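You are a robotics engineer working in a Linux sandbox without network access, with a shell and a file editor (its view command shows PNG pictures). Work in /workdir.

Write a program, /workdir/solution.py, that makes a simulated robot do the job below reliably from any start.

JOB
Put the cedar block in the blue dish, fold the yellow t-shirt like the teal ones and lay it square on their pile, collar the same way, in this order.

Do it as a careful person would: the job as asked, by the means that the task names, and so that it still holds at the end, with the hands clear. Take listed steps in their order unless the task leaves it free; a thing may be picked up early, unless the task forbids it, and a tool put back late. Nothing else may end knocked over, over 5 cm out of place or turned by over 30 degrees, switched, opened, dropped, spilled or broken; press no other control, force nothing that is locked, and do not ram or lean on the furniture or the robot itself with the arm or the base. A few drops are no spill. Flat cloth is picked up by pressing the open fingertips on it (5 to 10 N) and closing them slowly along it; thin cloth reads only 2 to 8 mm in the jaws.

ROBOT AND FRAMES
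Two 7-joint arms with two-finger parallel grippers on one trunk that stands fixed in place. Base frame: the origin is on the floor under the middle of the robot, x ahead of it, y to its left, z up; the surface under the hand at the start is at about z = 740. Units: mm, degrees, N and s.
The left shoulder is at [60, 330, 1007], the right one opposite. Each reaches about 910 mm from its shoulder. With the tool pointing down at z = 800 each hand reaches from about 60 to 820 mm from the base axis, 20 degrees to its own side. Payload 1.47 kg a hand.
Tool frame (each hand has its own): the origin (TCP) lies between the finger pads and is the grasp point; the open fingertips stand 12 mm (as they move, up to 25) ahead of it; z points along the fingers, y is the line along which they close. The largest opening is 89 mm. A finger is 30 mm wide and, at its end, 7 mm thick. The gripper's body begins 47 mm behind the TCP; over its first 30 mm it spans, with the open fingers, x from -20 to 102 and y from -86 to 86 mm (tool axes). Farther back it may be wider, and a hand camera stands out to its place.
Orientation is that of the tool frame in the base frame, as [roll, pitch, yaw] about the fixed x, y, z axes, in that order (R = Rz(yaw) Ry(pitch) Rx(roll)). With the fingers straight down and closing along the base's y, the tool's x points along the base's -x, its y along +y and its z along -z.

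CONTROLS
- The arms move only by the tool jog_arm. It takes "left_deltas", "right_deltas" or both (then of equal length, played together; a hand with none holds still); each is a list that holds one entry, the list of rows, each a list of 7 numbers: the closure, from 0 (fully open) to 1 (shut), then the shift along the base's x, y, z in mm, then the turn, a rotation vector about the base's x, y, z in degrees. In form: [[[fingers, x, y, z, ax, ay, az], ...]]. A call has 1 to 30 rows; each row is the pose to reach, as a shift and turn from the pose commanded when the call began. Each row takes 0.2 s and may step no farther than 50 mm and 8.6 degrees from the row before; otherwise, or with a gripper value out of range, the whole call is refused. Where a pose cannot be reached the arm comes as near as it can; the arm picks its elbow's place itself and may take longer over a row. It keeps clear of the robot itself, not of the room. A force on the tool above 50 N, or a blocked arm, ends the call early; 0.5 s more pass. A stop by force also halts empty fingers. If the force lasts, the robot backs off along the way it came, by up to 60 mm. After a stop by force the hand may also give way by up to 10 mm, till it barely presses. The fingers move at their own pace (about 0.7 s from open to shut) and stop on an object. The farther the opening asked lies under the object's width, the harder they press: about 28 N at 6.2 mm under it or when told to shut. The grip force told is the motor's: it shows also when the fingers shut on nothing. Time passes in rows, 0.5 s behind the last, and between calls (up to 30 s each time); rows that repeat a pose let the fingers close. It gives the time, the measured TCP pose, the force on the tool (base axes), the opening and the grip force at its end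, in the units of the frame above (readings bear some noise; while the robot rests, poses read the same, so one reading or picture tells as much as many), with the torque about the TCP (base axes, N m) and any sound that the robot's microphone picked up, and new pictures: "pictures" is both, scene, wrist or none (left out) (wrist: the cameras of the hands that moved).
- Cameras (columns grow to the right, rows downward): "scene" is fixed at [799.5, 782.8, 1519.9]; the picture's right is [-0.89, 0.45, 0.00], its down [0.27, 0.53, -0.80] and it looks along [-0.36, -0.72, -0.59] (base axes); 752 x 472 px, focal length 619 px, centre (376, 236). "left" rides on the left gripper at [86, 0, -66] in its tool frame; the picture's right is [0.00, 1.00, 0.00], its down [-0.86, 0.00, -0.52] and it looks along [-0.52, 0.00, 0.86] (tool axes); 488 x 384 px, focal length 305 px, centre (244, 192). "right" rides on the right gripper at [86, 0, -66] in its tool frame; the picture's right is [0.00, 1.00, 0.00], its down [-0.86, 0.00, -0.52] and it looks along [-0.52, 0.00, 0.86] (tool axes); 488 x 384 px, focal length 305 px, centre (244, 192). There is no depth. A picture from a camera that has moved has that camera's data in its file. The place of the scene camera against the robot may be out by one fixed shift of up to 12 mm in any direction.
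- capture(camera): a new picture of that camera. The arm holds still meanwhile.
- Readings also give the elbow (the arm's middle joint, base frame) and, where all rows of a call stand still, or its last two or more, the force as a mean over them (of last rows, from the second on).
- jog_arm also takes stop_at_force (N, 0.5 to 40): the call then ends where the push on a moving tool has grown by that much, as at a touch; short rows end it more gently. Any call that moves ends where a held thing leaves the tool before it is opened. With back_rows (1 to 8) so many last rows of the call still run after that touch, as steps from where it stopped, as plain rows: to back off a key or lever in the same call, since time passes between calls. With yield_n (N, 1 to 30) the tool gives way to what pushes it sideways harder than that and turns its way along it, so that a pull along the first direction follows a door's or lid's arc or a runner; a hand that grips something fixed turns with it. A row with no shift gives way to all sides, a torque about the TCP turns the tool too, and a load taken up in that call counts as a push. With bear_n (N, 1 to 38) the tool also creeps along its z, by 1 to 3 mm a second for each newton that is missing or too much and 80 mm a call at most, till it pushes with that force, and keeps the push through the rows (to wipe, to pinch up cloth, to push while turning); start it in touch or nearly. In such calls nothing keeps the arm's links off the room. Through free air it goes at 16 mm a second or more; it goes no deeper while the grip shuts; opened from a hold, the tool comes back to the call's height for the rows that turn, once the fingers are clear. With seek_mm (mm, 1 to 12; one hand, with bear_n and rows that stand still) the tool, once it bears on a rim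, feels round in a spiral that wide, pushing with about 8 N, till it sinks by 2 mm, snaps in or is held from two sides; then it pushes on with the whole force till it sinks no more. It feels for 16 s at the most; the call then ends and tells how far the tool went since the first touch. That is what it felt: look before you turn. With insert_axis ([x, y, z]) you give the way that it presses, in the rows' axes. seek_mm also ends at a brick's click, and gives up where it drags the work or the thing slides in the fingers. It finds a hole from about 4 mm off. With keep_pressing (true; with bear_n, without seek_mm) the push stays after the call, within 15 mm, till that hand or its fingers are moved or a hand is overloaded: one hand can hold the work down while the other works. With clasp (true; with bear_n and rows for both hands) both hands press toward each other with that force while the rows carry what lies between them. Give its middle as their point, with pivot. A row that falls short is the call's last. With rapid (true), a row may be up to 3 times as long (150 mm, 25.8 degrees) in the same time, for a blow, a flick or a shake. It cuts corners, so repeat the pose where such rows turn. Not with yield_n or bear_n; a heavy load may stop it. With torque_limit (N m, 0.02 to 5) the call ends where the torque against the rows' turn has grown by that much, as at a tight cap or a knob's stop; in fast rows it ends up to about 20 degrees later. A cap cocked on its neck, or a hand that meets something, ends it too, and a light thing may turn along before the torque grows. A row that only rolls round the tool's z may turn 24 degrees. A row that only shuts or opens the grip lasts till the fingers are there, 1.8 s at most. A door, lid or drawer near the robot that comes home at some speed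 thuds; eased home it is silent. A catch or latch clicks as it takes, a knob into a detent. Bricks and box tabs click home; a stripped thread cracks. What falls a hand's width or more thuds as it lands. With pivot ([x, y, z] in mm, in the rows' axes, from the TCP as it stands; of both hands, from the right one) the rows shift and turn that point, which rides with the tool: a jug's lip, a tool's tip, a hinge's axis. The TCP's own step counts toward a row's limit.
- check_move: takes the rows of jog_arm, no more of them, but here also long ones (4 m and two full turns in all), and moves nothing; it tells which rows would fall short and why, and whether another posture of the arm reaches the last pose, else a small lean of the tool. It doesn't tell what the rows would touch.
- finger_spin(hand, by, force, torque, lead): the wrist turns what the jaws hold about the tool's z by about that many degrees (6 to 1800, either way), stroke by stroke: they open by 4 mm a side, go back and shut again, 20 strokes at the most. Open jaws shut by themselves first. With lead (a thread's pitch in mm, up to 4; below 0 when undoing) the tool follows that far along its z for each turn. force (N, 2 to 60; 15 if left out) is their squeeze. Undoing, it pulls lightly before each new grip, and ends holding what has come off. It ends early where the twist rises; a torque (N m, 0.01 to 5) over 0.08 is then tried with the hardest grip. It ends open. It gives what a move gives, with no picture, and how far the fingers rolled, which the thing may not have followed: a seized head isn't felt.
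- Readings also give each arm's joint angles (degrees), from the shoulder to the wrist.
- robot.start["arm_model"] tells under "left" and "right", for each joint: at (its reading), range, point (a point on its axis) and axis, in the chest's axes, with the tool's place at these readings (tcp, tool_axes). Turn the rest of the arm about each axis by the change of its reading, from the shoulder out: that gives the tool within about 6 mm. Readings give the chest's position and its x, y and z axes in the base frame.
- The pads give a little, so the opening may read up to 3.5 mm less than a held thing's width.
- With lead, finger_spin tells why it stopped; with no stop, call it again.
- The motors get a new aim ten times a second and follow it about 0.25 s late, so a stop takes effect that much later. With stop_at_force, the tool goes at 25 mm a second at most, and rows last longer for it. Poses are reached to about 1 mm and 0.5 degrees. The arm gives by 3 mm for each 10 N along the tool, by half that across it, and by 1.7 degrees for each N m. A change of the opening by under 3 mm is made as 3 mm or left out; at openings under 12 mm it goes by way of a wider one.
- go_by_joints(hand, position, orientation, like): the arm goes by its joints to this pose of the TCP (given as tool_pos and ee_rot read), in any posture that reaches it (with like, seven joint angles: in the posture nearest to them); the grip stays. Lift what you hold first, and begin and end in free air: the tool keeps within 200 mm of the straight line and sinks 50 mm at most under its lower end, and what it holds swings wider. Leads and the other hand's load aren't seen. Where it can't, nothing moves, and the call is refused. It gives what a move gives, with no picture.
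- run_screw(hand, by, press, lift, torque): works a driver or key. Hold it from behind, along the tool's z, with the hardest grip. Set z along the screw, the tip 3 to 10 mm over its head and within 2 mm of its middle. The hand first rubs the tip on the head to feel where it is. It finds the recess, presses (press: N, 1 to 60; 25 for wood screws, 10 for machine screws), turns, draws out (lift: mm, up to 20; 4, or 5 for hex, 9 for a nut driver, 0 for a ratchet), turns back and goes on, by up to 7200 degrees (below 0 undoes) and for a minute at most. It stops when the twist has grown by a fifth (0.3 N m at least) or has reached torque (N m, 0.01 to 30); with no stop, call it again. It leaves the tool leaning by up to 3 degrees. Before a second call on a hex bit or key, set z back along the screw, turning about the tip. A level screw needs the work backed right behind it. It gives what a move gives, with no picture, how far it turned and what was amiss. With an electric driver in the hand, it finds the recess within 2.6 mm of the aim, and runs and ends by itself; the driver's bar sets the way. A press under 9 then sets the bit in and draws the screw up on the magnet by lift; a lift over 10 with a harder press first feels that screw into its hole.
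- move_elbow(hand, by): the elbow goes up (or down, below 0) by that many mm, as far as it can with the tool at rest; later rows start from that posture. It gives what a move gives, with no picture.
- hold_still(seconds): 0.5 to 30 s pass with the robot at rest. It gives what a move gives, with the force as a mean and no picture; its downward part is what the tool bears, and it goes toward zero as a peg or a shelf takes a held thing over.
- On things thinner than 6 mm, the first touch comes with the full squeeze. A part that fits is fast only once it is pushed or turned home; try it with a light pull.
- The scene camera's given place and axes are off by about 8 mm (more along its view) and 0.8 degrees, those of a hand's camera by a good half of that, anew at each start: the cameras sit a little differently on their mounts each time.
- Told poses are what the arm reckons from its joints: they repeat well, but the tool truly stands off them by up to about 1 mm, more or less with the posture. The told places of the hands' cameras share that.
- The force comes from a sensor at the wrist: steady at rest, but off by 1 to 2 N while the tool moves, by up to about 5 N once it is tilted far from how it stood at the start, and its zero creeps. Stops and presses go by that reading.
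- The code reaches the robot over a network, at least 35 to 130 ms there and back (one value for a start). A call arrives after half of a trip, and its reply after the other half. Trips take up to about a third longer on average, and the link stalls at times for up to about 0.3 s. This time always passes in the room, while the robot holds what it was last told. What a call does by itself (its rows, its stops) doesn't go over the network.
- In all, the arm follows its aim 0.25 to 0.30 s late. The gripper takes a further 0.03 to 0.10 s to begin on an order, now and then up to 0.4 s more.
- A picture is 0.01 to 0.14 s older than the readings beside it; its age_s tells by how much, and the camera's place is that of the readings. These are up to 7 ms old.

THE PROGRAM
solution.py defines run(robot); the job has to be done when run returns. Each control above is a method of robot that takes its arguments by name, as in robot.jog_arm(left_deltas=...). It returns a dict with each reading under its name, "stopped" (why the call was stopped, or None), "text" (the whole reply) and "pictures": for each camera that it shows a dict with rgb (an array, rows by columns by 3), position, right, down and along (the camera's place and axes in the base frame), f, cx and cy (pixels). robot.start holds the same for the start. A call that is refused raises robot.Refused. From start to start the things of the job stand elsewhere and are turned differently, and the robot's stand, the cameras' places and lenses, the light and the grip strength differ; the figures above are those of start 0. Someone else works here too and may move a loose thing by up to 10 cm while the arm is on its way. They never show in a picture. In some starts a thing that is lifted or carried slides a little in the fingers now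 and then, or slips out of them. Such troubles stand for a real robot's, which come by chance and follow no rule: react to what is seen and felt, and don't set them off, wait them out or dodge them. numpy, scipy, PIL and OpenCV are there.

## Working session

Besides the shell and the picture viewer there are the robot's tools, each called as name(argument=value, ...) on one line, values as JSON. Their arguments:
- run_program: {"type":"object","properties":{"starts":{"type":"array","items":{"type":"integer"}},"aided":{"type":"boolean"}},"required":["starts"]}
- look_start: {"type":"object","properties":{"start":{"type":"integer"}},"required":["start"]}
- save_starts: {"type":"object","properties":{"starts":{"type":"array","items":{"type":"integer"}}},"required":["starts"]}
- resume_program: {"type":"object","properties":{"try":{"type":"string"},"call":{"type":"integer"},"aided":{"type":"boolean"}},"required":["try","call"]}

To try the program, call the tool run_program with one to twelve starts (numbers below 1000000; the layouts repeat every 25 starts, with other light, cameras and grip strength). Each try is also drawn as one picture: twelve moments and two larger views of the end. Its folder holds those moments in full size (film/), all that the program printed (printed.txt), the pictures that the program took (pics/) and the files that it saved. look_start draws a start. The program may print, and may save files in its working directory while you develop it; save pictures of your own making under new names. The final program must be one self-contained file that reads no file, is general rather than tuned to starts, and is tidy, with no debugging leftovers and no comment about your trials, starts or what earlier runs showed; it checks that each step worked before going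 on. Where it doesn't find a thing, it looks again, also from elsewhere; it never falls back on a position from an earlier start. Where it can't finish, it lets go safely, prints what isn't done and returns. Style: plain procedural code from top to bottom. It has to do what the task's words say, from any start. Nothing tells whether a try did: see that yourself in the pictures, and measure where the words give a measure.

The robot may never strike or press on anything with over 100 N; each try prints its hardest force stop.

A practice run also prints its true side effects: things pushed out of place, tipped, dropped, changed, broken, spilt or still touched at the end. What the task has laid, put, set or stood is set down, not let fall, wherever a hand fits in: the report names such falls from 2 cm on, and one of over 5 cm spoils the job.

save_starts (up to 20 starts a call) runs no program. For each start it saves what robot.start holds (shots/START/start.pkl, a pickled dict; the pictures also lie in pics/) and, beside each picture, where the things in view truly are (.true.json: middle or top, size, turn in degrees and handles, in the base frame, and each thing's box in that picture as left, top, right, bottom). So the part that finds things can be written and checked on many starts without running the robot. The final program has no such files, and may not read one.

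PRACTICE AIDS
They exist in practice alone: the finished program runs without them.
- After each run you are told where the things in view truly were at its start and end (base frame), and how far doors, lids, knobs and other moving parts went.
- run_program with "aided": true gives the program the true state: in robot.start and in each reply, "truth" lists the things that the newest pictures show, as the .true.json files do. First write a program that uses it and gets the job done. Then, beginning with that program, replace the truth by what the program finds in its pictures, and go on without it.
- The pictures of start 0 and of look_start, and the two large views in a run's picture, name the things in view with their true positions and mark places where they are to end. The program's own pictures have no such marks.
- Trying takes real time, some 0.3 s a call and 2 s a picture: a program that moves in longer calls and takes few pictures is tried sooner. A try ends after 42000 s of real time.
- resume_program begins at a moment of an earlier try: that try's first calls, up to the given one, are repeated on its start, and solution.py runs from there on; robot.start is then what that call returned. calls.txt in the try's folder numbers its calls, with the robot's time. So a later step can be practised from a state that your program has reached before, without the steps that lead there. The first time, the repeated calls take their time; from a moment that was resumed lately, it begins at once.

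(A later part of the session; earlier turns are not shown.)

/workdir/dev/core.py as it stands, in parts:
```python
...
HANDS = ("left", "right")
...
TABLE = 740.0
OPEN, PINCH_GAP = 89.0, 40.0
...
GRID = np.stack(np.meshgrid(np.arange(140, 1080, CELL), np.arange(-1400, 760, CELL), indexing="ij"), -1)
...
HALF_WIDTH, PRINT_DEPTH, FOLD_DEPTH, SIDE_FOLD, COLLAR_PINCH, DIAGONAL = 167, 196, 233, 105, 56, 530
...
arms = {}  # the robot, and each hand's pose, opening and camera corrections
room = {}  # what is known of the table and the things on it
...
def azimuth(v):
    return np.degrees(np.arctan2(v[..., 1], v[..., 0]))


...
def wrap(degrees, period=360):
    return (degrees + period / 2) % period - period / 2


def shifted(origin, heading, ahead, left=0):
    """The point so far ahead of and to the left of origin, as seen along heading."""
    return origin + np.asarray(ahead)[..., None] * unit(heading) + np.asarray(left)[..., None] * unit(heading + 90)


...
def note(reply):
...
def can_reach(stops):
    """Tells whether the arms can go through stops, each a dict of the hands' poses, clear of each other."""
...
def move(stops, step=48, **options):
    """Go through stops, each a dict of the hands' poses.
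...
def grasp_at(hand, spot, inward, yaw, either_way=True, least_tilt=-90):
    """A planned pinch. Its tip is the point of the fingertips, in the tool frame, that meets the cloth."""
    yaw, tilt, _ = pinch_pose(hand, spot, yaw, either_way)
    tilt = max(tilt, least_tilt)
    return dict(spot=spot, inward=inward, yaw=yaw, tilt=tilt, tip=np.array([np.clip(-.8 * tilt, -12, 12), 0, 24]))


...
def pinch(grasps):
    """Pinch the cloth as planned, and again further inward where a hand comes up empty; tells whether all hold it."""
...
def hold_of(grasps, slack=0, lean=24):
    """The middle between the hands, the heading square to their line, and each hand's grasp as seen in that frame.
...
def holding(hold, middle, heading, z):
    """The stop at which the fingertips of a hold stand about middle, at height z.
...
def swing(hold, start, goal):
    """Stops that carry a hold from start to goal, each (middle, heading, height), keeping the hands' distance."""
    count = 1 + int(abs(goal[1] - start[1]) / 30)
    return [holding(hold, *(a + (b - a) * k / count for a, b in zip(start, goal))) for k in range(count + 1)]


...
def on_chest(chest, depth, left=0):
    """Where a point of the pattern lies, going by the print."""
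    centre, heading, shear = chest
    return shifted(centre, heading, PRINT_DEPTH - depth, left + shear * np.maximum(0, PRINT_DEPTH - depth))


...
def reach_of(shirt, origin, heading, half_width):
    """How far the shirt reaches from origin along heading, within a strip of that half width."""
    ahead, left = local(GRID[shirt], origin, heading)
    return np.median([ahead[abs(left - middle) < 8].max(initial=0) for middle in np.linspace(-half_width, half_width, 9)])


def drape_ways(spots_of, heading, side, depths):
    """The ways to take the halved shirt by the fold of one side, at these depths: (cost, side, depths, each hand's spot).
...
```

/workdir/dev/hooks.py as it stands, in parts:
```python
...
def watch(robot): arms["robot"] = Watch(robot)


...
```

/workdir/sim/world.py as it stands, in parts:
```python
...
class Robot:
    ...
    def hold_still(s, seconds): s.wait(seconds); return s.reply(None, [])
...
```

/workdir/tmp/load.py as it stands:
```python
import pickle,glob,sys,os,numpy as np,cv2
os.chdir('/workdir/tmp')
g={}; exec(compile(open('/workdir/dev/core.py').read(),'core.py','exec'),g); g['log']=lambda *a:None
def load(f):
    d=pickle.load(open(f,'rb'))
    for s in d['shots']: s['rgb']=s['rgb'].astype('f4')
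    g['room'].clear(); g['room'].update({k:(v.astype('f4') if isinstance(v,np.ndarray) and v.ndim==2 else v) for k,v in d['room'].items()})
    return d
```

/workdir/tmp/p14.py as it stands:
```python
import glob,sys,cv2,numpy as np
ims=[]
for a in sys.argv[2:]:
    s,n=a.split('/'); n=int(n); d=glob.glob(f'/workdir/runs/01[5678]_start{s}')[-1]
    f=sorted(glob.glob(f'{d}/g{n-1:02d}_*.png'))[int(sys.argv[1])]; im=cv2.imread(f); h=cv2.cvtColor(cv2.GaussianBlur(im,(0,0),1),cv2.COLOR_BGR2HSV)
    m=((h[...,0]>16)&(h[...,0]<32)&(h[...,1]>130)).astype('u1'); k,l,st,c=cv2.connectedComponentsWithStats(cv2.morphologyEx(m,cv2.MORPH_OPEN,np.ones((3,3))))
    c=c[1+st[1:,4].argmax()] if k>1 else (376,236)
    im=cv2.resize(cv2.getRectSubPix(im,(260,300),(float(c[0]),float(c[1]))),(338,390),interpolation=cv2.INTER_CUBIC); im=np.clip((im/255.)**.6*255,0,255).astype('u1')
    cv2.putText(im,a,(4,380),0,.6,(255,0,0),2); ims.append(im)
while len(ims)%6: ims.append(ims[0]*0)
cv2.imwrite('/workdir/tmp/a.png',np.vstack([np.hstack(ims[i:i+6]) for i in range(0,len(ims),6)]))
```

View /workdir/tmp/a.png

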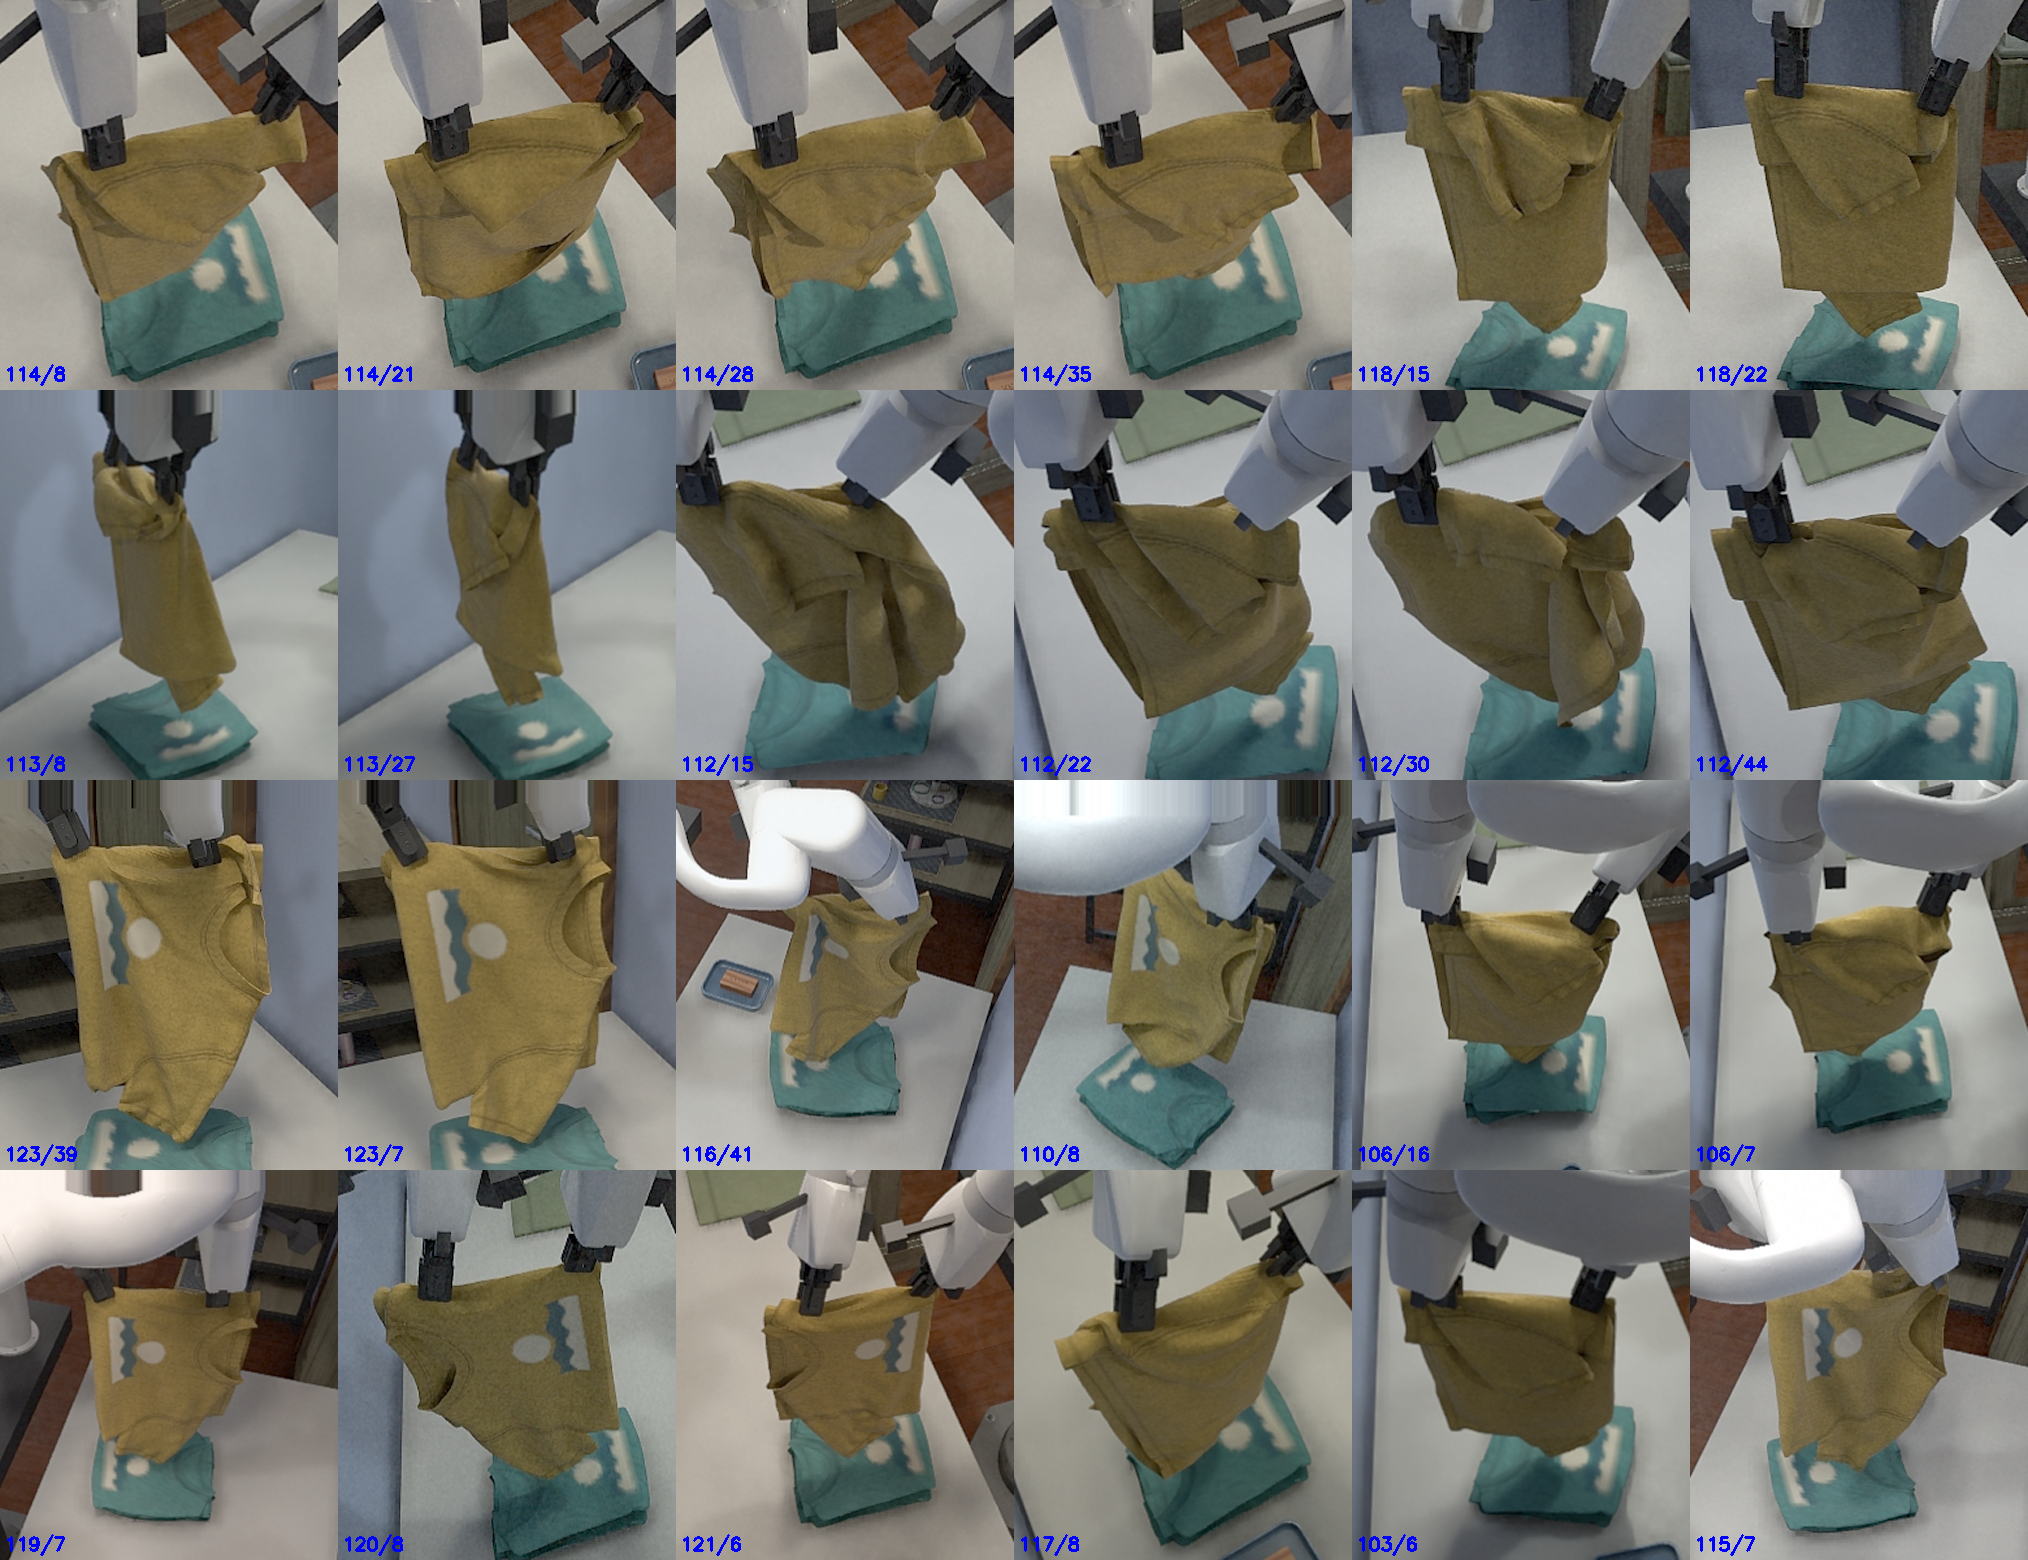

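```bash
cd /workdir; grep -h -B1 "taut.*True" runs/01[567]_start*/log.txt | cut -c1-220 | head -24; echo; grep -hc "taut" runs/01[567]_start*/log.txt | paste -sd+ | bc; for a in 114/7 113/7 119/6 121/5; do s=${a%/*}; n=${a#*/}; sed -n "/===== $n \[/,/===== $((n+1)) /p" runs/017_start$s/log.txt | grep -E "\||pinch|drape" | sed 's/ q\[[^]]*\]//g' | cut -c1-150; echo; done; ls runs | tr '\n' ' '
```

```text
410.3       | l [581, -262, 1118] w6.7 f[1, -3, 0] q[32, 46, 33, 47, -24, 54, -24] r [670, -774, 1120] w4.4 f[-1, 2, -1] q[-30, 40, -15, 47, 16, 64, 35] stopped in row 5 (right hand): the force on the tool changed by as 
410.3 taut 441 514 528 True
--
125.2       | l [389, 116, 1123] w6.8 f[0, -4, 0] q[-13, -25, 30, 113, 24, 86, -76] r [393, -373, 1122] w4.7 f[0, 4, 0] q[-4, -26, -2, 116, -1, 90, 69] stopped in row 6 (right hand): the force on the tool changed by as m
125.2 taut 407 481 528 True
--
153.4       | l [471, 147, 1253] w3.6 f[4, -1, 1] q[-17, 1, 28, 72, 24, 106, 8] r [774, 63, 1246] w6.5 f[-4, 0, -1] q[14, 41, 23, 48, 16, 33, 13] stopped in row 3 (right hand): the force on the tool changed by as much as
153.4 taut 285 317 330 True
--
310.0       | l [456, 94, 1209] w3.9 f[4, -1, 1] q[-14, -5, 30, 86, 26, 95, 10] r [736, 20, 1203] w3.6 f[-4, 1, -1] q[12, 36, 18, 49, 14, 56, 22] stopped in row 2 (right hand): the force on the tool changed by as much as
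310.0 taut 276 295 302 True
--
126.3       | l [744, -160, 1115] w6.0 f[0, -4, 0] q[23, 51, 29, 45, -31, 37, -45] r [748, -664, 1118] w3.6 f[0, 5, 0] q[-19, 40, -14, 50, 11, 58, 58] stopped in row 6 (left hand): the force on the tool changed by as muc
126.3 taut 417 500 528 True
--
156.9       | l [767, -139, 1196] w6.4 f[1, -2, 0] q[18, 50, 34, 44, -25, 27, -33] r [856, -404, 1201] w2.8 f[-1, 5, -1] q[-4, 38, -4, 49, 10, 43, 58] stopped in row 3 (right hand): the force on the tool changed by as mu
156.9 taut 242 267 297 True
--
250.7       | l [837, 29, 1179] w4.0 f[1, -4, 0] q[7, 48, 31, 45, -33, 36, -54] r [841, -380, 1184] w3.2 f[0, 6, -1] q[2, 38, -11, 47, 9, 51, 83] stopped in row 3 (right hand): the force on the tool changed by as much as
250.7 taut 359 403 413 True
--
462.8       | l [743, -170, 1113] w4.8 f[0, -4, 0] q[24, 51, 26, 47, -30, 33, -43] r [749, -653, 1120] w3.2 f[0, 5, 0] q[-19, 40, -12, 48, 10, 60, 60] stopped in row 6 (right hand): the force on the tool changed by as mu
462.8 taut 390 478 528 True
--

236.9       | l [397, 191, 1297] w88.9 f[0, 0, 0] r [618, -379, 1041] w88.9 f[-1, 0, -1]  W6089
239.5       | l [567, 94, 1040] w88.9 f[0, 0, 0] r [618, -379, 1041] w88.9 f[-1, 0, -1]  W6095
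239.5 drape way 12 1 ['right', 'left'] [ 56. 218.]
239.5 pinch {'right': (array([ 693., -260.]), -89, array(0.)), 'left': (array([706., -98.]), -74, array(24.))}
243.4       | l [707, -100, 772] w39.9 f[0, 0, 2] r [694, -259, 769] w40.3 f[-1, 0, 1]  W6133
245.2       | l [702, -104, 772] w4.2 f[0, 0, 6] r [696, -259, 769] w4.9 f[-2, 0, 7]  W6220
251.7       | l [436, 95, 1174] w3.4 f[1, 0, -1] r [584, 48, 1170] w4.9 f[-2, 0, -1]  W6520
256.9       | l [454, 157, 823] w3.4 f[1, 0, 1] r [605, 112, 820] w4.9 f[-2, 0, 0]  W6807
259.3       | l [441, 160, 890] w44.8 f[0, 0, 0] r [604, 107, 890] w44.8 f[-1, 0, 0]  W6914
260.4       | l [441, 161, 960] w44.8 f[0, 0, 0] r [604, 107, 958] w44.8 f[-1, 0, -1]  W6916
262.3       | l [441, 160, 960] w44.8 f[0, 0, 0] r [566, -567, 1040] w44.8 f[-1, 0, -1]  W6921
264.1       | l [568, 93, 1040] w44.8 f[0, 0, 0] r [568, -567, 1040] w44.8 f[-1, 0, 0]  W6926
265.7       | l [456, 64, 1128] w88.9 f[0, 0, 0] r [568, -567, 1040] w44.8 f[-1, 0, -1]  W6930
267.3       | l [440, 224, 1130] w88.9 f[0, 0, 0] r [568, -567, 1040] w44.8 f[-1, 0, -1]  W6935

244.1       | l [377, 169, 1301] w89.0 f[0, 0, 0] r [618, -378, 1041] w89.0 f[0, 0, -1]  W6033
245.9       | l [567, 93, 1040] w89.0 f[0, 0, 0] r [618, -378, 1041] w89.0 f[0, 0, 0]  W6038
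245.9 drape way 5 1 ['right', 'left'] [ 56. 222.]
245.9 pinch {'right': (array([ 512., -134.]), -12, array(0.)), 'left': (array([ 348., -111.]), -12, 24)}
249.0       | l [350, -111, 772] w40.3 f[0, 0, 5] r [512, -133, 769] w40.3 f[0, 0, 3]  W6065
252.2       | l [350, -111, 773] w3.8 f[1, 0, 6] r [513, -134, 769] w6.7 f[0, 1, 6]  W6210
257.9       | l [420, 219, 1176] w3.5 f[1, 0, 0] r [563, 138, 1172] w6.4 f[-1, 0, -1]  W6449
262.7       | l [446, 276, 824] w3.5 f[1, 0, 1] r [593, 200, 820] w6.4 f[-1, 0, 1]  W6685
264.6       | l [435, 287, 890] w44.8 f[0, 0, 0] r [590, 195, 889] w45.1 f[1, 0, 0]  W6773
265.6       | l [435, 287, 961] w44.8 f[0, 0, 1] r [590, 195, 960] w45.1 f[0, 0, -1]  W6776
268.1       | l [435, 287, 960] w44.8 f[0, 0, 0] r [567, -567, 1040] w45.1 f[0, 0, 0]  W6783
270.8       | l [568, 94, 1040] w44.8 f[0, 0, 0] r [568, -567, 1040] w45.1 f[0, 0, 0]  W6791
273.2       | l [437, 178, 1130] w89.0 f[0, 0, 0] r [568, -567, 1040] w45.1 f[0, 0, 0]  W6798
274.8       | l [443, 340, 1130] w89.0 f[0, 0, 0] r [568, -566, 1040] w45.1 f[0, 0, 0]  W6803

223.7       | l [383, 69, 1298] w88.3 f[0, -2, 0] r [618, -378, 1040] w88.8 f[0, 0, 0]  W5617
225.4       | l [568, 94, 1040] w88.3 f[0, 0, 0] r [618, -379, 1040] w88.8 f[0, 0, 0]  W5623
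225.4 drape way 7 1 ['right', 'left'] [ 56. 221.]
225.4 pinch {'right': (array([ 548., -259.]), -22, array(0.)), 'left': (array([ 395., -199.]), -23, 24)}
228.6       | l [396, -201, 772] w39.7 f[0, 0, 1] r [549, -258, 769] w40.0 f[0, 0, 4]  W5659
231.7       | l [397, -202, 772] w6.4 f[-1, 0, 8] r [549, -259, 770] w6.7 f[-2, 0, 6]  W5901
236.4       | l [364, 44, 1174] w5.6 f[0, -1, 0] r [521, 73, 1172] w6.4 f[0, 1, 0]  W6142
240.9       | l [351, 104, 824] w6.1 f[1, -2, 2] r [511, 137, 822] w6.4 f[-1, 0, 2]  W6362
242.9       | l [338, 104, 890] w44.8 f[0, -1, 0] r [512, 132, 890] w45.6 f[0, 1, 1]  W6461
243.9       | l [338, 104, 960] w44.8 f[0, -1, 0] r [511, 132, 959] w45.6 f[0, 1, 0]  W6464
246.5       | l [338, 104, 960] w44.8 f[0, -1, 0] r [569, -565, 1040] w45.6 f[0, 0, 0]  W6471
248.4       | l [568, 93, 1040] w44.8 f[-1, 0, 0] r [569, -566, 1040] w45.6 f[0, 0, 1]  W6477
250.4       | l [400, 23, 1129] w88.8 f[0, -1, 1] r [569, -566, 1040] w45.6 f[0, 0, 0]  W6483
252.1       | l [307, 154, 1130] w88.8 f[0, -1, 0] r [569, -565, 1040] w45.6 f[0, 0, 0]  W6487

173.6       | l [479, 270, 1296] w88.8 f[0, 0, 0] r [618, -379, 1039] w88.8 f[0, 0, 0]  W4194
176.1       | l [567, 95, 1041] w88.8 f[0, 0, 0] r [618, -379, 1040] w88.8 f[0, 0, 0]  W4202
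176.1 drape way 16 -1 ['right', 'left'] [ 56. 215.]
176.1 pinch {'right': (array([ 533., -185.]), -83, array(0.)), 'left': (array([539., -25.]), -92, 24)}
179.9       | l [539, -27, 772] w39.6 f[0, 0, 3] r [533, -184, 769] w40.0 f[0, 1, 2]  W4244
182.8       | l [540, -28, 772] w6.4 f[0, 0, 6] r [536, -184, 770] w6.4 f[-1, 0, 6]  W4493
188.7       | l [507, 163, 1176] w6.0 f[2, 0, -1] r [655, 136, 1169] w5.2 f[-2, 0, 0]  W4945
193.3       | l [503, 98, 823] w6.0 f[1, 1, 1] r [659, 80, 821] w5.2 f[0, 1, 3]  W5332
196.1       | l [489, 104, 890] w45.2 f[0, 0, 0] r [659, 74, 889] w45.2 f[0, 0, 0]  W5499
197.3       | l [489, 103, 960] w45.2 f[0, 0, 0] r [659, 74, 961] w45.2 f[0, 0, 1]  W5503
200.0       | l [489, 103, 959] w45.2 f[0, 0, 0] r [569, -566, 1039] w45.2 f[0, 0, 0]  W5511
202.5       | l [567, 94, 1040] w45.2 f[0, 0, 0] r [569, -565, 1039] w45.2 f[0, 0, 0]  W5519
204.2       | l [533, 182, 1129] w88.8 f[0, 0, 0] r [569, -565, 1039] w45.2 f[0, 0, 0]  W5525
205.9       | l [486, 336, 1129] w88.8 f[0, 0, 0] r [569, -565, 1039] w45.2 f[0, 0, 0]  W5533

004_start0 005_start0 005_start1 005_start11 005_start12 005_start2 005_start23 005_start3 005_start4 005_start5 005_start6 005_start7 005_start8 006_start0 006_start1 006_start14 006_start15 006_start20 006_start22 007_start10 007_start13 007_start2 007_start20 007_start5 007_start6 008_start0 008_start11 008_start12 008_start13 008_start16 008_start17 008_start18 008_start2 008_start21 008_start23 008_start4 008_start6 009_start0 009_start1 009_start10 009_start2 009_start20 009_start6 010_start10 011_start20 012_start0 012_start17 012_start20 012_start3 012_start8 012_start9 013_start0 013_start11 013_start16 013_start23 013_start4 013_start5 014_start1 014_start12 014_start17 014_start20 014_start24 014_start7 015_start12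 015_start13 015_start16 015_start2 015_start23 015_start4 016_start100 016_start101 016_start102 016_start103 016_start104 016_start105 016_start106 016_start107 016_start108 016_start109 016_start110 016_start111 017_start112 017_start113 017_start114 017_start115 017_start116 017_start117 017_start118 017_start119 017_start120 017_start121 017_start123 017_start127 bash: bc: command not found
```

```bash
cd /workdir; sed -e 's/(260,300)/(170,220)/; s/(338,390)/(476,616)/; s/%6/%4/; s/i+6/i+4/; s/len(ims),6/len(ims),4/; s/(4,380)/(4,600)/' tmp/p14.py > tmp/p15.py; python3 tmp/p15.py -2 123/39 123/7 123/27 123/20 110/8 110/16 116/41 116/7; grep -n "===== 7 " runs/016_start110/log.txt | grep -o "^[0-9:.]* \|wall.*"
```

```text
153:234.7 
wall 5119
```

View /workdir/tmp/a.png

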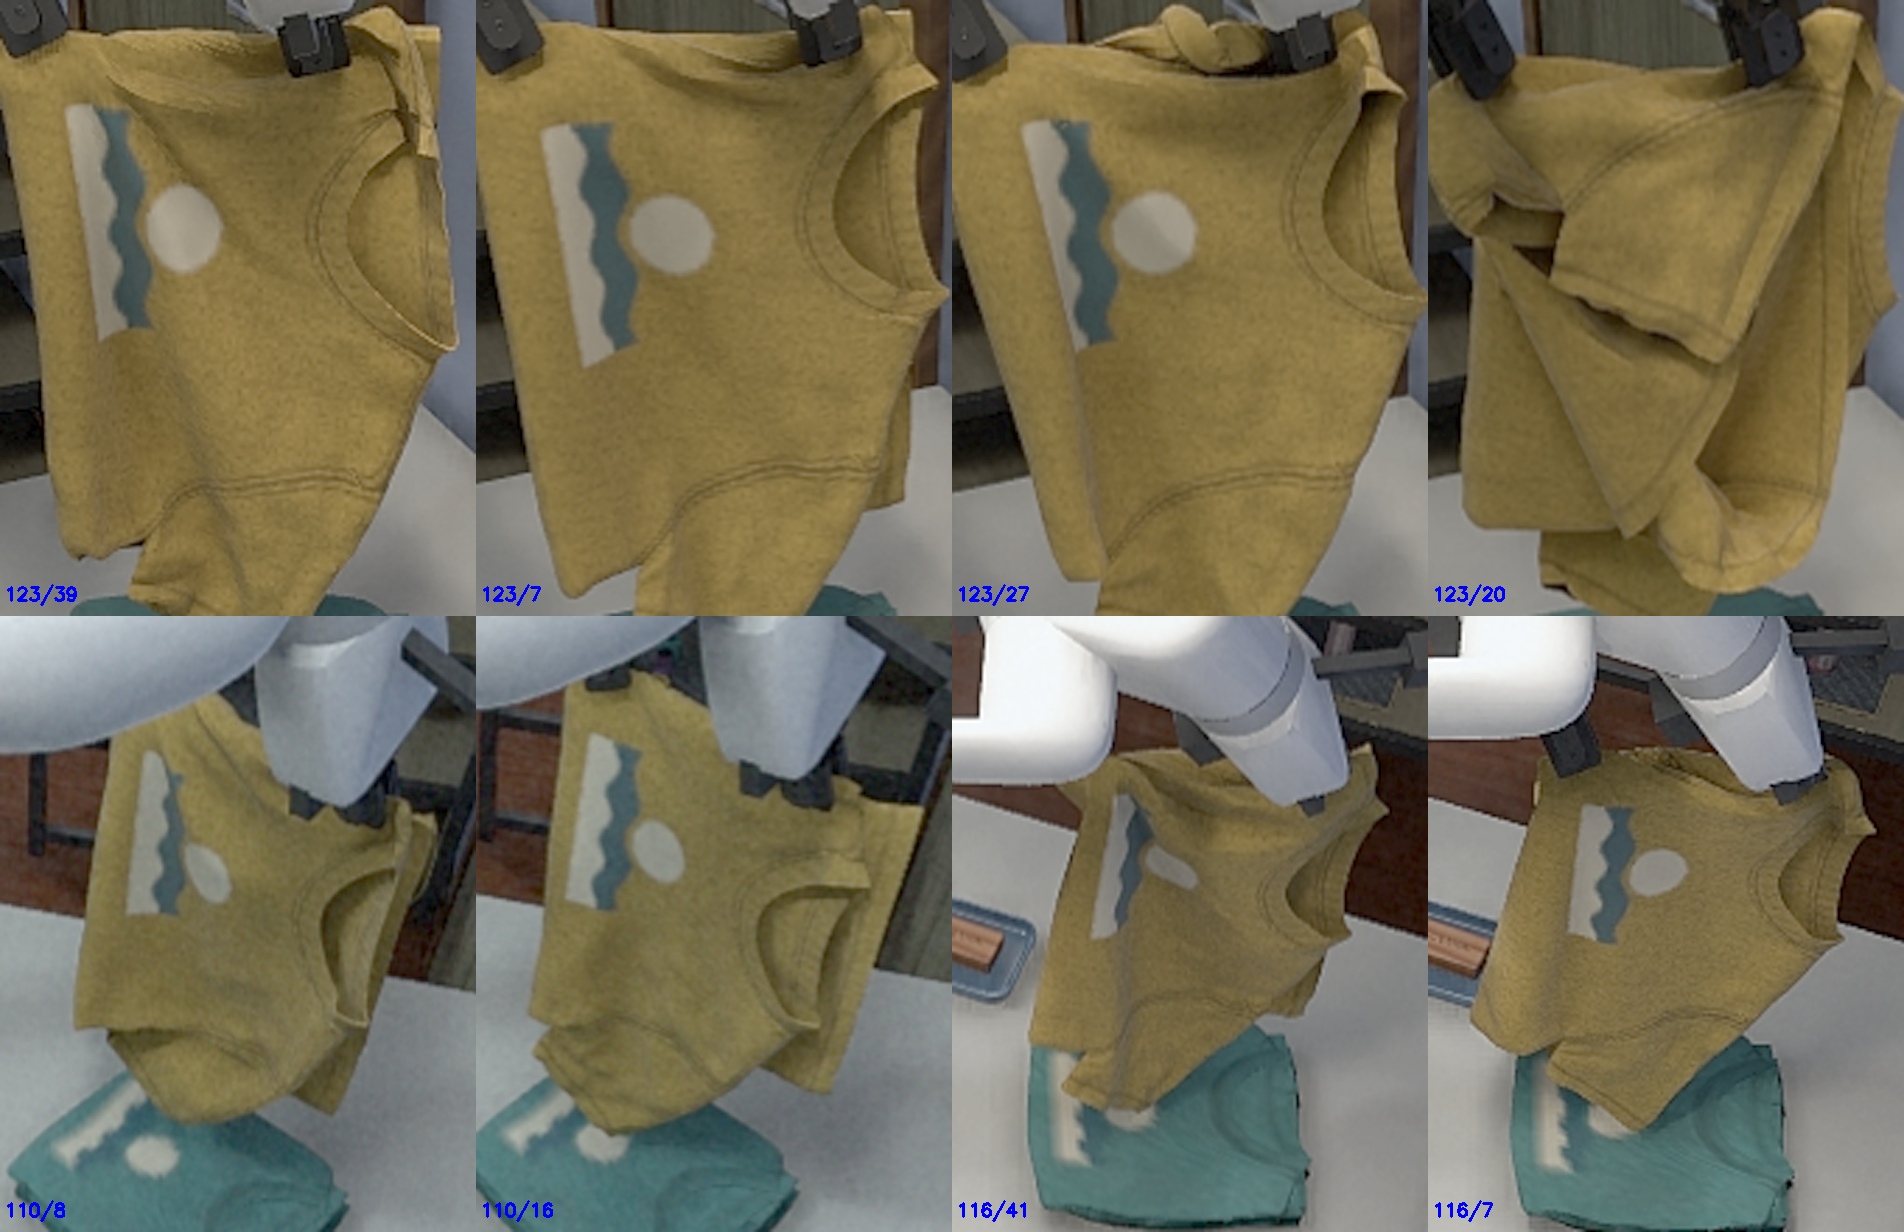

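```bash
cd /workdir; sed -n "/===== 7 \[/,/===== 8 /p" runs/016_start110/log.txt | cut -c1-170 | head -16; awk '$2>228 && $2<250' runs/016_start110/calls.txt
cat > dev/exp.py <<'EOF'
import sys,base64,zlib
body=open(sys.argv[2]).read()
exec(open('/workdir/tmp/load.py').read())
d=load(sys.argv[1]); R=g['room']
view=g['top_view'](d['shots'],R['shirt_z']); shirt=g['patches'](view,g['YELLOW'],-70)[0]; chest=g['find_chest'](d['shots'],view,shirt)
S=dict(room={k:(np.round(v).astype('i2') if isinstance(v,np.ndarray) and v.ndim==2 and v.dtype!=bool else v) for k,v in R.items()},arms=d['arms'],shirt=shirt,chest=chest)
src=open('/workdir/dev/core.py').read(); hooks=open('/workdir/dev/hooks.py').read()
out=''.join(hooks if l.rstrip().endswith('#H') else l for l in src.splitlines(True))
for k in ('inside','from_pile','free','clutter'): S['room'][k]=np.clip(S['room'][k][::4,::4],-200,300)
out+='\nimport base64,zlib\nSTATE=pickle.loads(zlib.decompress(base64.b64decode(%r)))\n'%base64.b64encode(zlib.compress(pickle.dumps(S),9))
out+='''
def setup(robot):
    arms.update(robot=robot, **{h: dict(STATE["arms"][h], gap=OPEN) for h in HANDS}); room.update(STATE["room"])
    for k in ('inside','from_pile','free','clutter'): room[k]=np.kron(room[k],np.ones((4,4)))[:GRID.shape[0],:GRID.shape[1]]
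    watch(robot); note(robot.start)
    for h in HANDS:
        if "at" not in arms[h]: note(robot.hold_still(seconds=.5))
    return STATE["shirt"], STATE["chest"]
'''+body
open('/workdir/solution.py','w').write(out); print(len(out))
EOF
cat > dev/x1.py <<'EOF'
def run(robot):
    shirt, chest = setup(robot)
    heading = chest[1]; side = 1
    fold = PRINT_DEPTH + reach_of(shirt, chest[0], heading + 180, 90)
    cost, side, depths, spots = drape_ways(lambda *p: on_chest(chest, *p), heading, side, (56, fold - 20))[1]
    centre, pile_heading = room["pile"]
    (first, second), inward = spots, heading - 90 * side
    grasps = {first: grasp_at(first, spots[first], inward, heading, False)}
    grasps[second] = grasp_at(second, spots[second], inward, heading, False, min(24 + max(0, grasps[first]["tilt"]), 50))
    ahead = fold / 2 - np.mean(depths) - 2
    pinch(grasps)
    def stop(lean=18, stretch=2, up=0, untilt=0):
        middle, held_heading, hold = hold_of(grasps, -stretch, lean); hold[second]["tilt"] -= untilt
        turned = held_heading + wrap(pile_heading - azimuth(spots[first] - spots[second])); z = room["pile_top"] + 370
        return holding(hold, shifted(centre, pile_heading, ahead, side * 25), turned, {first: z + max(up, 0), second: z + max(-up, 0)})
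    middle, held_heading, hold = hold_of(grasps, -2, 18)
    way0 = (shifted(centre, pile_heading, ahead, side * 25), held_heading + wrap(pile_heading - azimuth(spots[first] - spots[second])), room["pile_top"] + 370)
    lift = [holding(hold, shifted(middle, inward, 15), held_heading, TABLE + 170)] + swing(hold, (shifted(middle, inward, 45), held_heading, TABLE + 390), way0)
    move(lift + lift[-1:] * 4)
    for k, o in enumerate([{}, dict(up=14), dict(up=0, stretch=7), dict(stretch=12), dict(stretch=12, up=14), dict(stretch=7, lean=9), dict(stretch=7, untilt=10), dict(stretch=7, up=-14)]):
        s = stop(**o)
        if not can_reach([s]): print(o, "unreachable"); continue
        r = move([s] * 3, step=6, pictures="both")
        for c, p in r["pictures"].items(): cv2.imwrite("x%d_%s.png" % (k, c), p["rgb"][..., ::-1])
        print(k, o, [(np.round(r[h + "_contact_force"], 1).tolist(), r[h + "_grip_width"]) for h in HANDS], r["stopped"])
EOF
python3 dev/exp.py /workdir/runs/016_start110/s07.pkl /workdir/dev/x1.py
```

```text
234.7 ===== 7 ['heap', 'strand', 'strand', 'diagonal', 'shoulder', 'shoulder', 'halved'] area 83144.0 [] wall 5119
234.7 print [ 371. -260.] -179.2 sun [array([-53.,  -1.])] band [ 23. 114.] None
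234.7 chest [1. 1. 1.]
234.7 halved 232.43 [np.True_, np.True_]
237.5       | l [394, 150, 1297] w89.0 f[-1, 0, 0] q[-8, -37, 26, 103, 6, 78, 18] r [618, -380, 1039] w89.0 f[0, 0, 0] q[0, 8, -6, 98, 1, 64, -1]  W5124
239.3       | l [568, 93, 1040] w89.0 f[-1, 0, 0] q[-1, 9, 28, 98, -5, 64, 3] r [619, -379, 1040] w89.0 f[0, 0, 0] q[0, 8, -6, 98, 1, 64, -1]  W5129
239.3 drape way 9 1 ['right', 'left'] [ 56. 221.]
239.3 check 12 left hand would fall short: row 5 (row 5: the arm would meet the other arm; short by 104.0 mm and 0.0 degrees; another posture of the arm reaches the last 
239.3 check 12 every row is in reach
239.3 check 12 every row is in reach
239.3 check 12 every row is in reach
239.3 pinch {'right': (array([ 510., -150.]), 2, array(0.)), 'left': (array([ 345., -155.]), 0, 24)}
242.3       | l [346, -156, 772] w40.0 f[-1, 0, 2] q[41, 34, 27, 112, -60, 42, 110] r [510, -148, 769] w40.3 f[-1, 1, 4] q[11, 22, 11, 125, -7, 33, 25]  W5154
245.3       | l [347, -155, 772] w6.7 f[0, 0, 6] q[41, 34, 26, 112, -60, 43, 110] r [510, -149, 770] w6.1 f[0, -1, 5] q[11, 22, 11, 125, -7, 34, 25]  W5270
250.1       | l [484, 164, 1175] w6.1 f[-1, -1, -1] q[21, -20, -8, 111, 19, 68, -15] r [622, 76, 1171] w6.1 f[0, 0, 0] q[23, 31, 19, 51, -3, 74, 62]  W5530
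254.6       | l [513, 221, 822] w6.1 f[-1, -1, 0] q[23, 8, -13, 139, 62, 27, -69] r [655, 136, 820] w6.1 f[0, 0, 2] q[30, 60, 12, 56, -4, 51, 63]  W5835
81 229.1 s jog_arm
82 230.9 s jog_arm
83 234.7 s jog_arm
84 237.5 s go_by_joints
85 239.3 s go_by_joints
86 239.4 s check_move
87 239.4 s check_move
88 239.5 s check_move
89 239.5 s check_move
90 242.3 s jog_arm
91 245.3 s jog_arm
112797
```

```bash
cd /workdir && ls && ls dev runs && wc -l dev/core.py solution.py && cat dev/x1.py && cat dev/exp.py
```

```text
dev
pics
runs
shots
sim
solution.py
start0
tmp
dev:
build.py
core.py
core_pre17.py
core_r12.py
core_r13.py
core_r14.py
core_r15.py
core_r16.py
core_r17.py
core_v1.py
core_v2.py
e1.py
e2.py
e3.py
e4.py
e5.py
ed.py
exp.py
final.py
hooks.py
lib0.py
lib1.py
lib2.py
mock.py
mv.py
p1.py
p2.py
see.py
x1.py

runs:
004_start0
005_start0
005_start1
005_start11
005_start12
005_start2
005_start23
005_start3
005_start4
005_start5
005_start6
005_start7
005_start8
006_start0
006_start1
006_start14
006_start15
006_start20
006_start22
007_start10
007_start13
007_start2
007_start20
007_start5
007_start6
008_start0
008_start11
008_start12
008_start13
008_start16
008_start17
008_start18
008_start2
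008_start21
008_start23
008_start4
008_start6
009_start0
009_start1
009_start10
009_start2
009_start20
009_start6
010_start10
011_start20
012_start0
012_start17
012_start20
012_start3
012_start8
012_start9
013_start0
013_start11
013_start16
013_start23
013_start4
013_start5
014_start1
014_start12
014_start17
014_start20
014_start24
014_start7
015_start12
015_start13
015_start16
015_start2
015_start23
015_start4
016_start100
016_start101
016_start102
016_start103
016_start104
016_start105
016_start106
016_start107
016_start108
016_start109
016_start110
016_start111
017_start112
017_start113
017_start114
017_start115
017_start116
017_start117
017_start118
017_start119
017_start120
017_start121
017_start123
017_start127
  1351 dev/core.py
  1432 solution.py
  2783 total
def run(robot):
    shirt, chest = setup(robot)
    heading = chest[1]; side = 1
    fold = PRINT_DEPTH + reach_of(shirt, chest[0], heading + 180, 90)
    cost, side, depths, spots = drape_ways(lambda *p: on_chest(chest, *p), heading, side, (56, fold - 20))[1]
    centre, pile_heading = room["pile"]
    (first, second), inward = spots, heading - 90 * side
    grasps = {first: grasp_at(first, spots[first], inward, heading, False)}
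    grasps[second] = grasp_at(second, spots[second], inward, heading, False, min(24 + max(0, grasps[first]["tilt"]), 50))
    ahead = fold / 2 - np.mean(depths) - 2
    pinch(grasps)
    def stop(lean=18, stretch=2, up=0, untilt=0):
        middle, held_heading, hold = hold_of(grasps, -stretch, lean); hold[second]["tilt"] -= untilt
        turned = held_heading + wrap(pile_heading - azimuth(spots[first] - spots[second])); z = room["pile_top"] + 370
        return holding(hold, shifted(centre, pile_heading, ahead, side * 25), turned, {first: z + max(up, 0), second: z + max(-up, 0)})
    middle, held_heading, hold = hold_of(grasps, -2, 18)
    way0 = (shifted(centre, pile_heading, ahead, side * 25), held_heading + wrap(pile_heading - azimuth(spots[first] - spots[second])), room["pile_top"] + 370)
    lift = [holding(hold, shifted(middle, inward, 15), held_heading, TABLE + 170)] + swing(hold, (shifted(middle, inward, 45), held_heading, TABLE + 390), way0)
    move(lift + lift[-1:] * 4)
    for k, o in enumerate([{}, dict(up=14), dict(up=0, stretch=7), dict(stretch=12), dict(stretch=12, up=14), dict(stretch=7, lean=9), dict(stretch=7, untilt=10), dict(stretch=7, up=-14)]):
        s = stop(**o)
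        if not can_reach([s]): print(o, "unreachable"); continue
        r = move([s] * 3, step=6, pictures="both")
        for c, p in r["pictures"].items(): cv2.imwrite("x%d_%s.png" % (k, c), p["rgb"][..., ::-1])
        print(k, o, [(np.round(r[h + "_contact_force"], 1).tolist(), r[h + "_grip_width"]) for h in HANDS], r["stopped"])
import sys,base64,zlib
body=open(sys.argv[2]).read()
exec(open('/workdir/tmp/load.py').read())
d=load(sys.argv[1]); R=g['room']
view=g['top_view'](d['shots'],R['shirt_z']); shirt=g['patches'](view,g['YELLOW'],-70)[0]; chest=g['find_chest'](d['shots'],view,shirt)
S=dict(room={k:(np.round(v).astype('i2') if isinstance(v,np.ndarray) and v.ndim==2 and v.dtype!=bool else v) for k,v in R.items()},arms=d['arms'],shirt=shirt,chest=chest)
src=open('/workdir/dev/core.py').read(); hooks=open('/workdir/dev/hooks.py').read()
out=''.join(hooks if l.rstrip().endswith('#H') else l for l in src.splitlines(True))
for k in ('inside','from_pile','free','clutter'): S['room'][k]=np.clip(S['room'][k][::4,::4],-200,300)
out+='\nimport base64,zlib\nSTATE=pickle.loads(zlib.decompress(base64.b64decode(%r)))\n'%base64.b64encode(zlib.compress(pickle.dumps(S),9))
out+='''
def setup(robot):
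    arms.update(robot=robot, **{h: dict(STATE["arms"][h], gap=OPEN) for h in HANDS}); room.update(STATE["room"])
    for k in ('inside','from_pile','free','clutter'): room[k]=np.kron(room[k],np.ones((4,4)))[:GRID.shape[0],:GRID.shape[1]]
    watch(robot); note(robot.start)
    for h in HANDS:
        if "at" not in arms[h]: note(robot.hold_still(seconds=.5))
    return STATE["shirt"], STATE["chest"]
'''+body
open('/workdir/solution.py','w').write(out); print(len(out))
```

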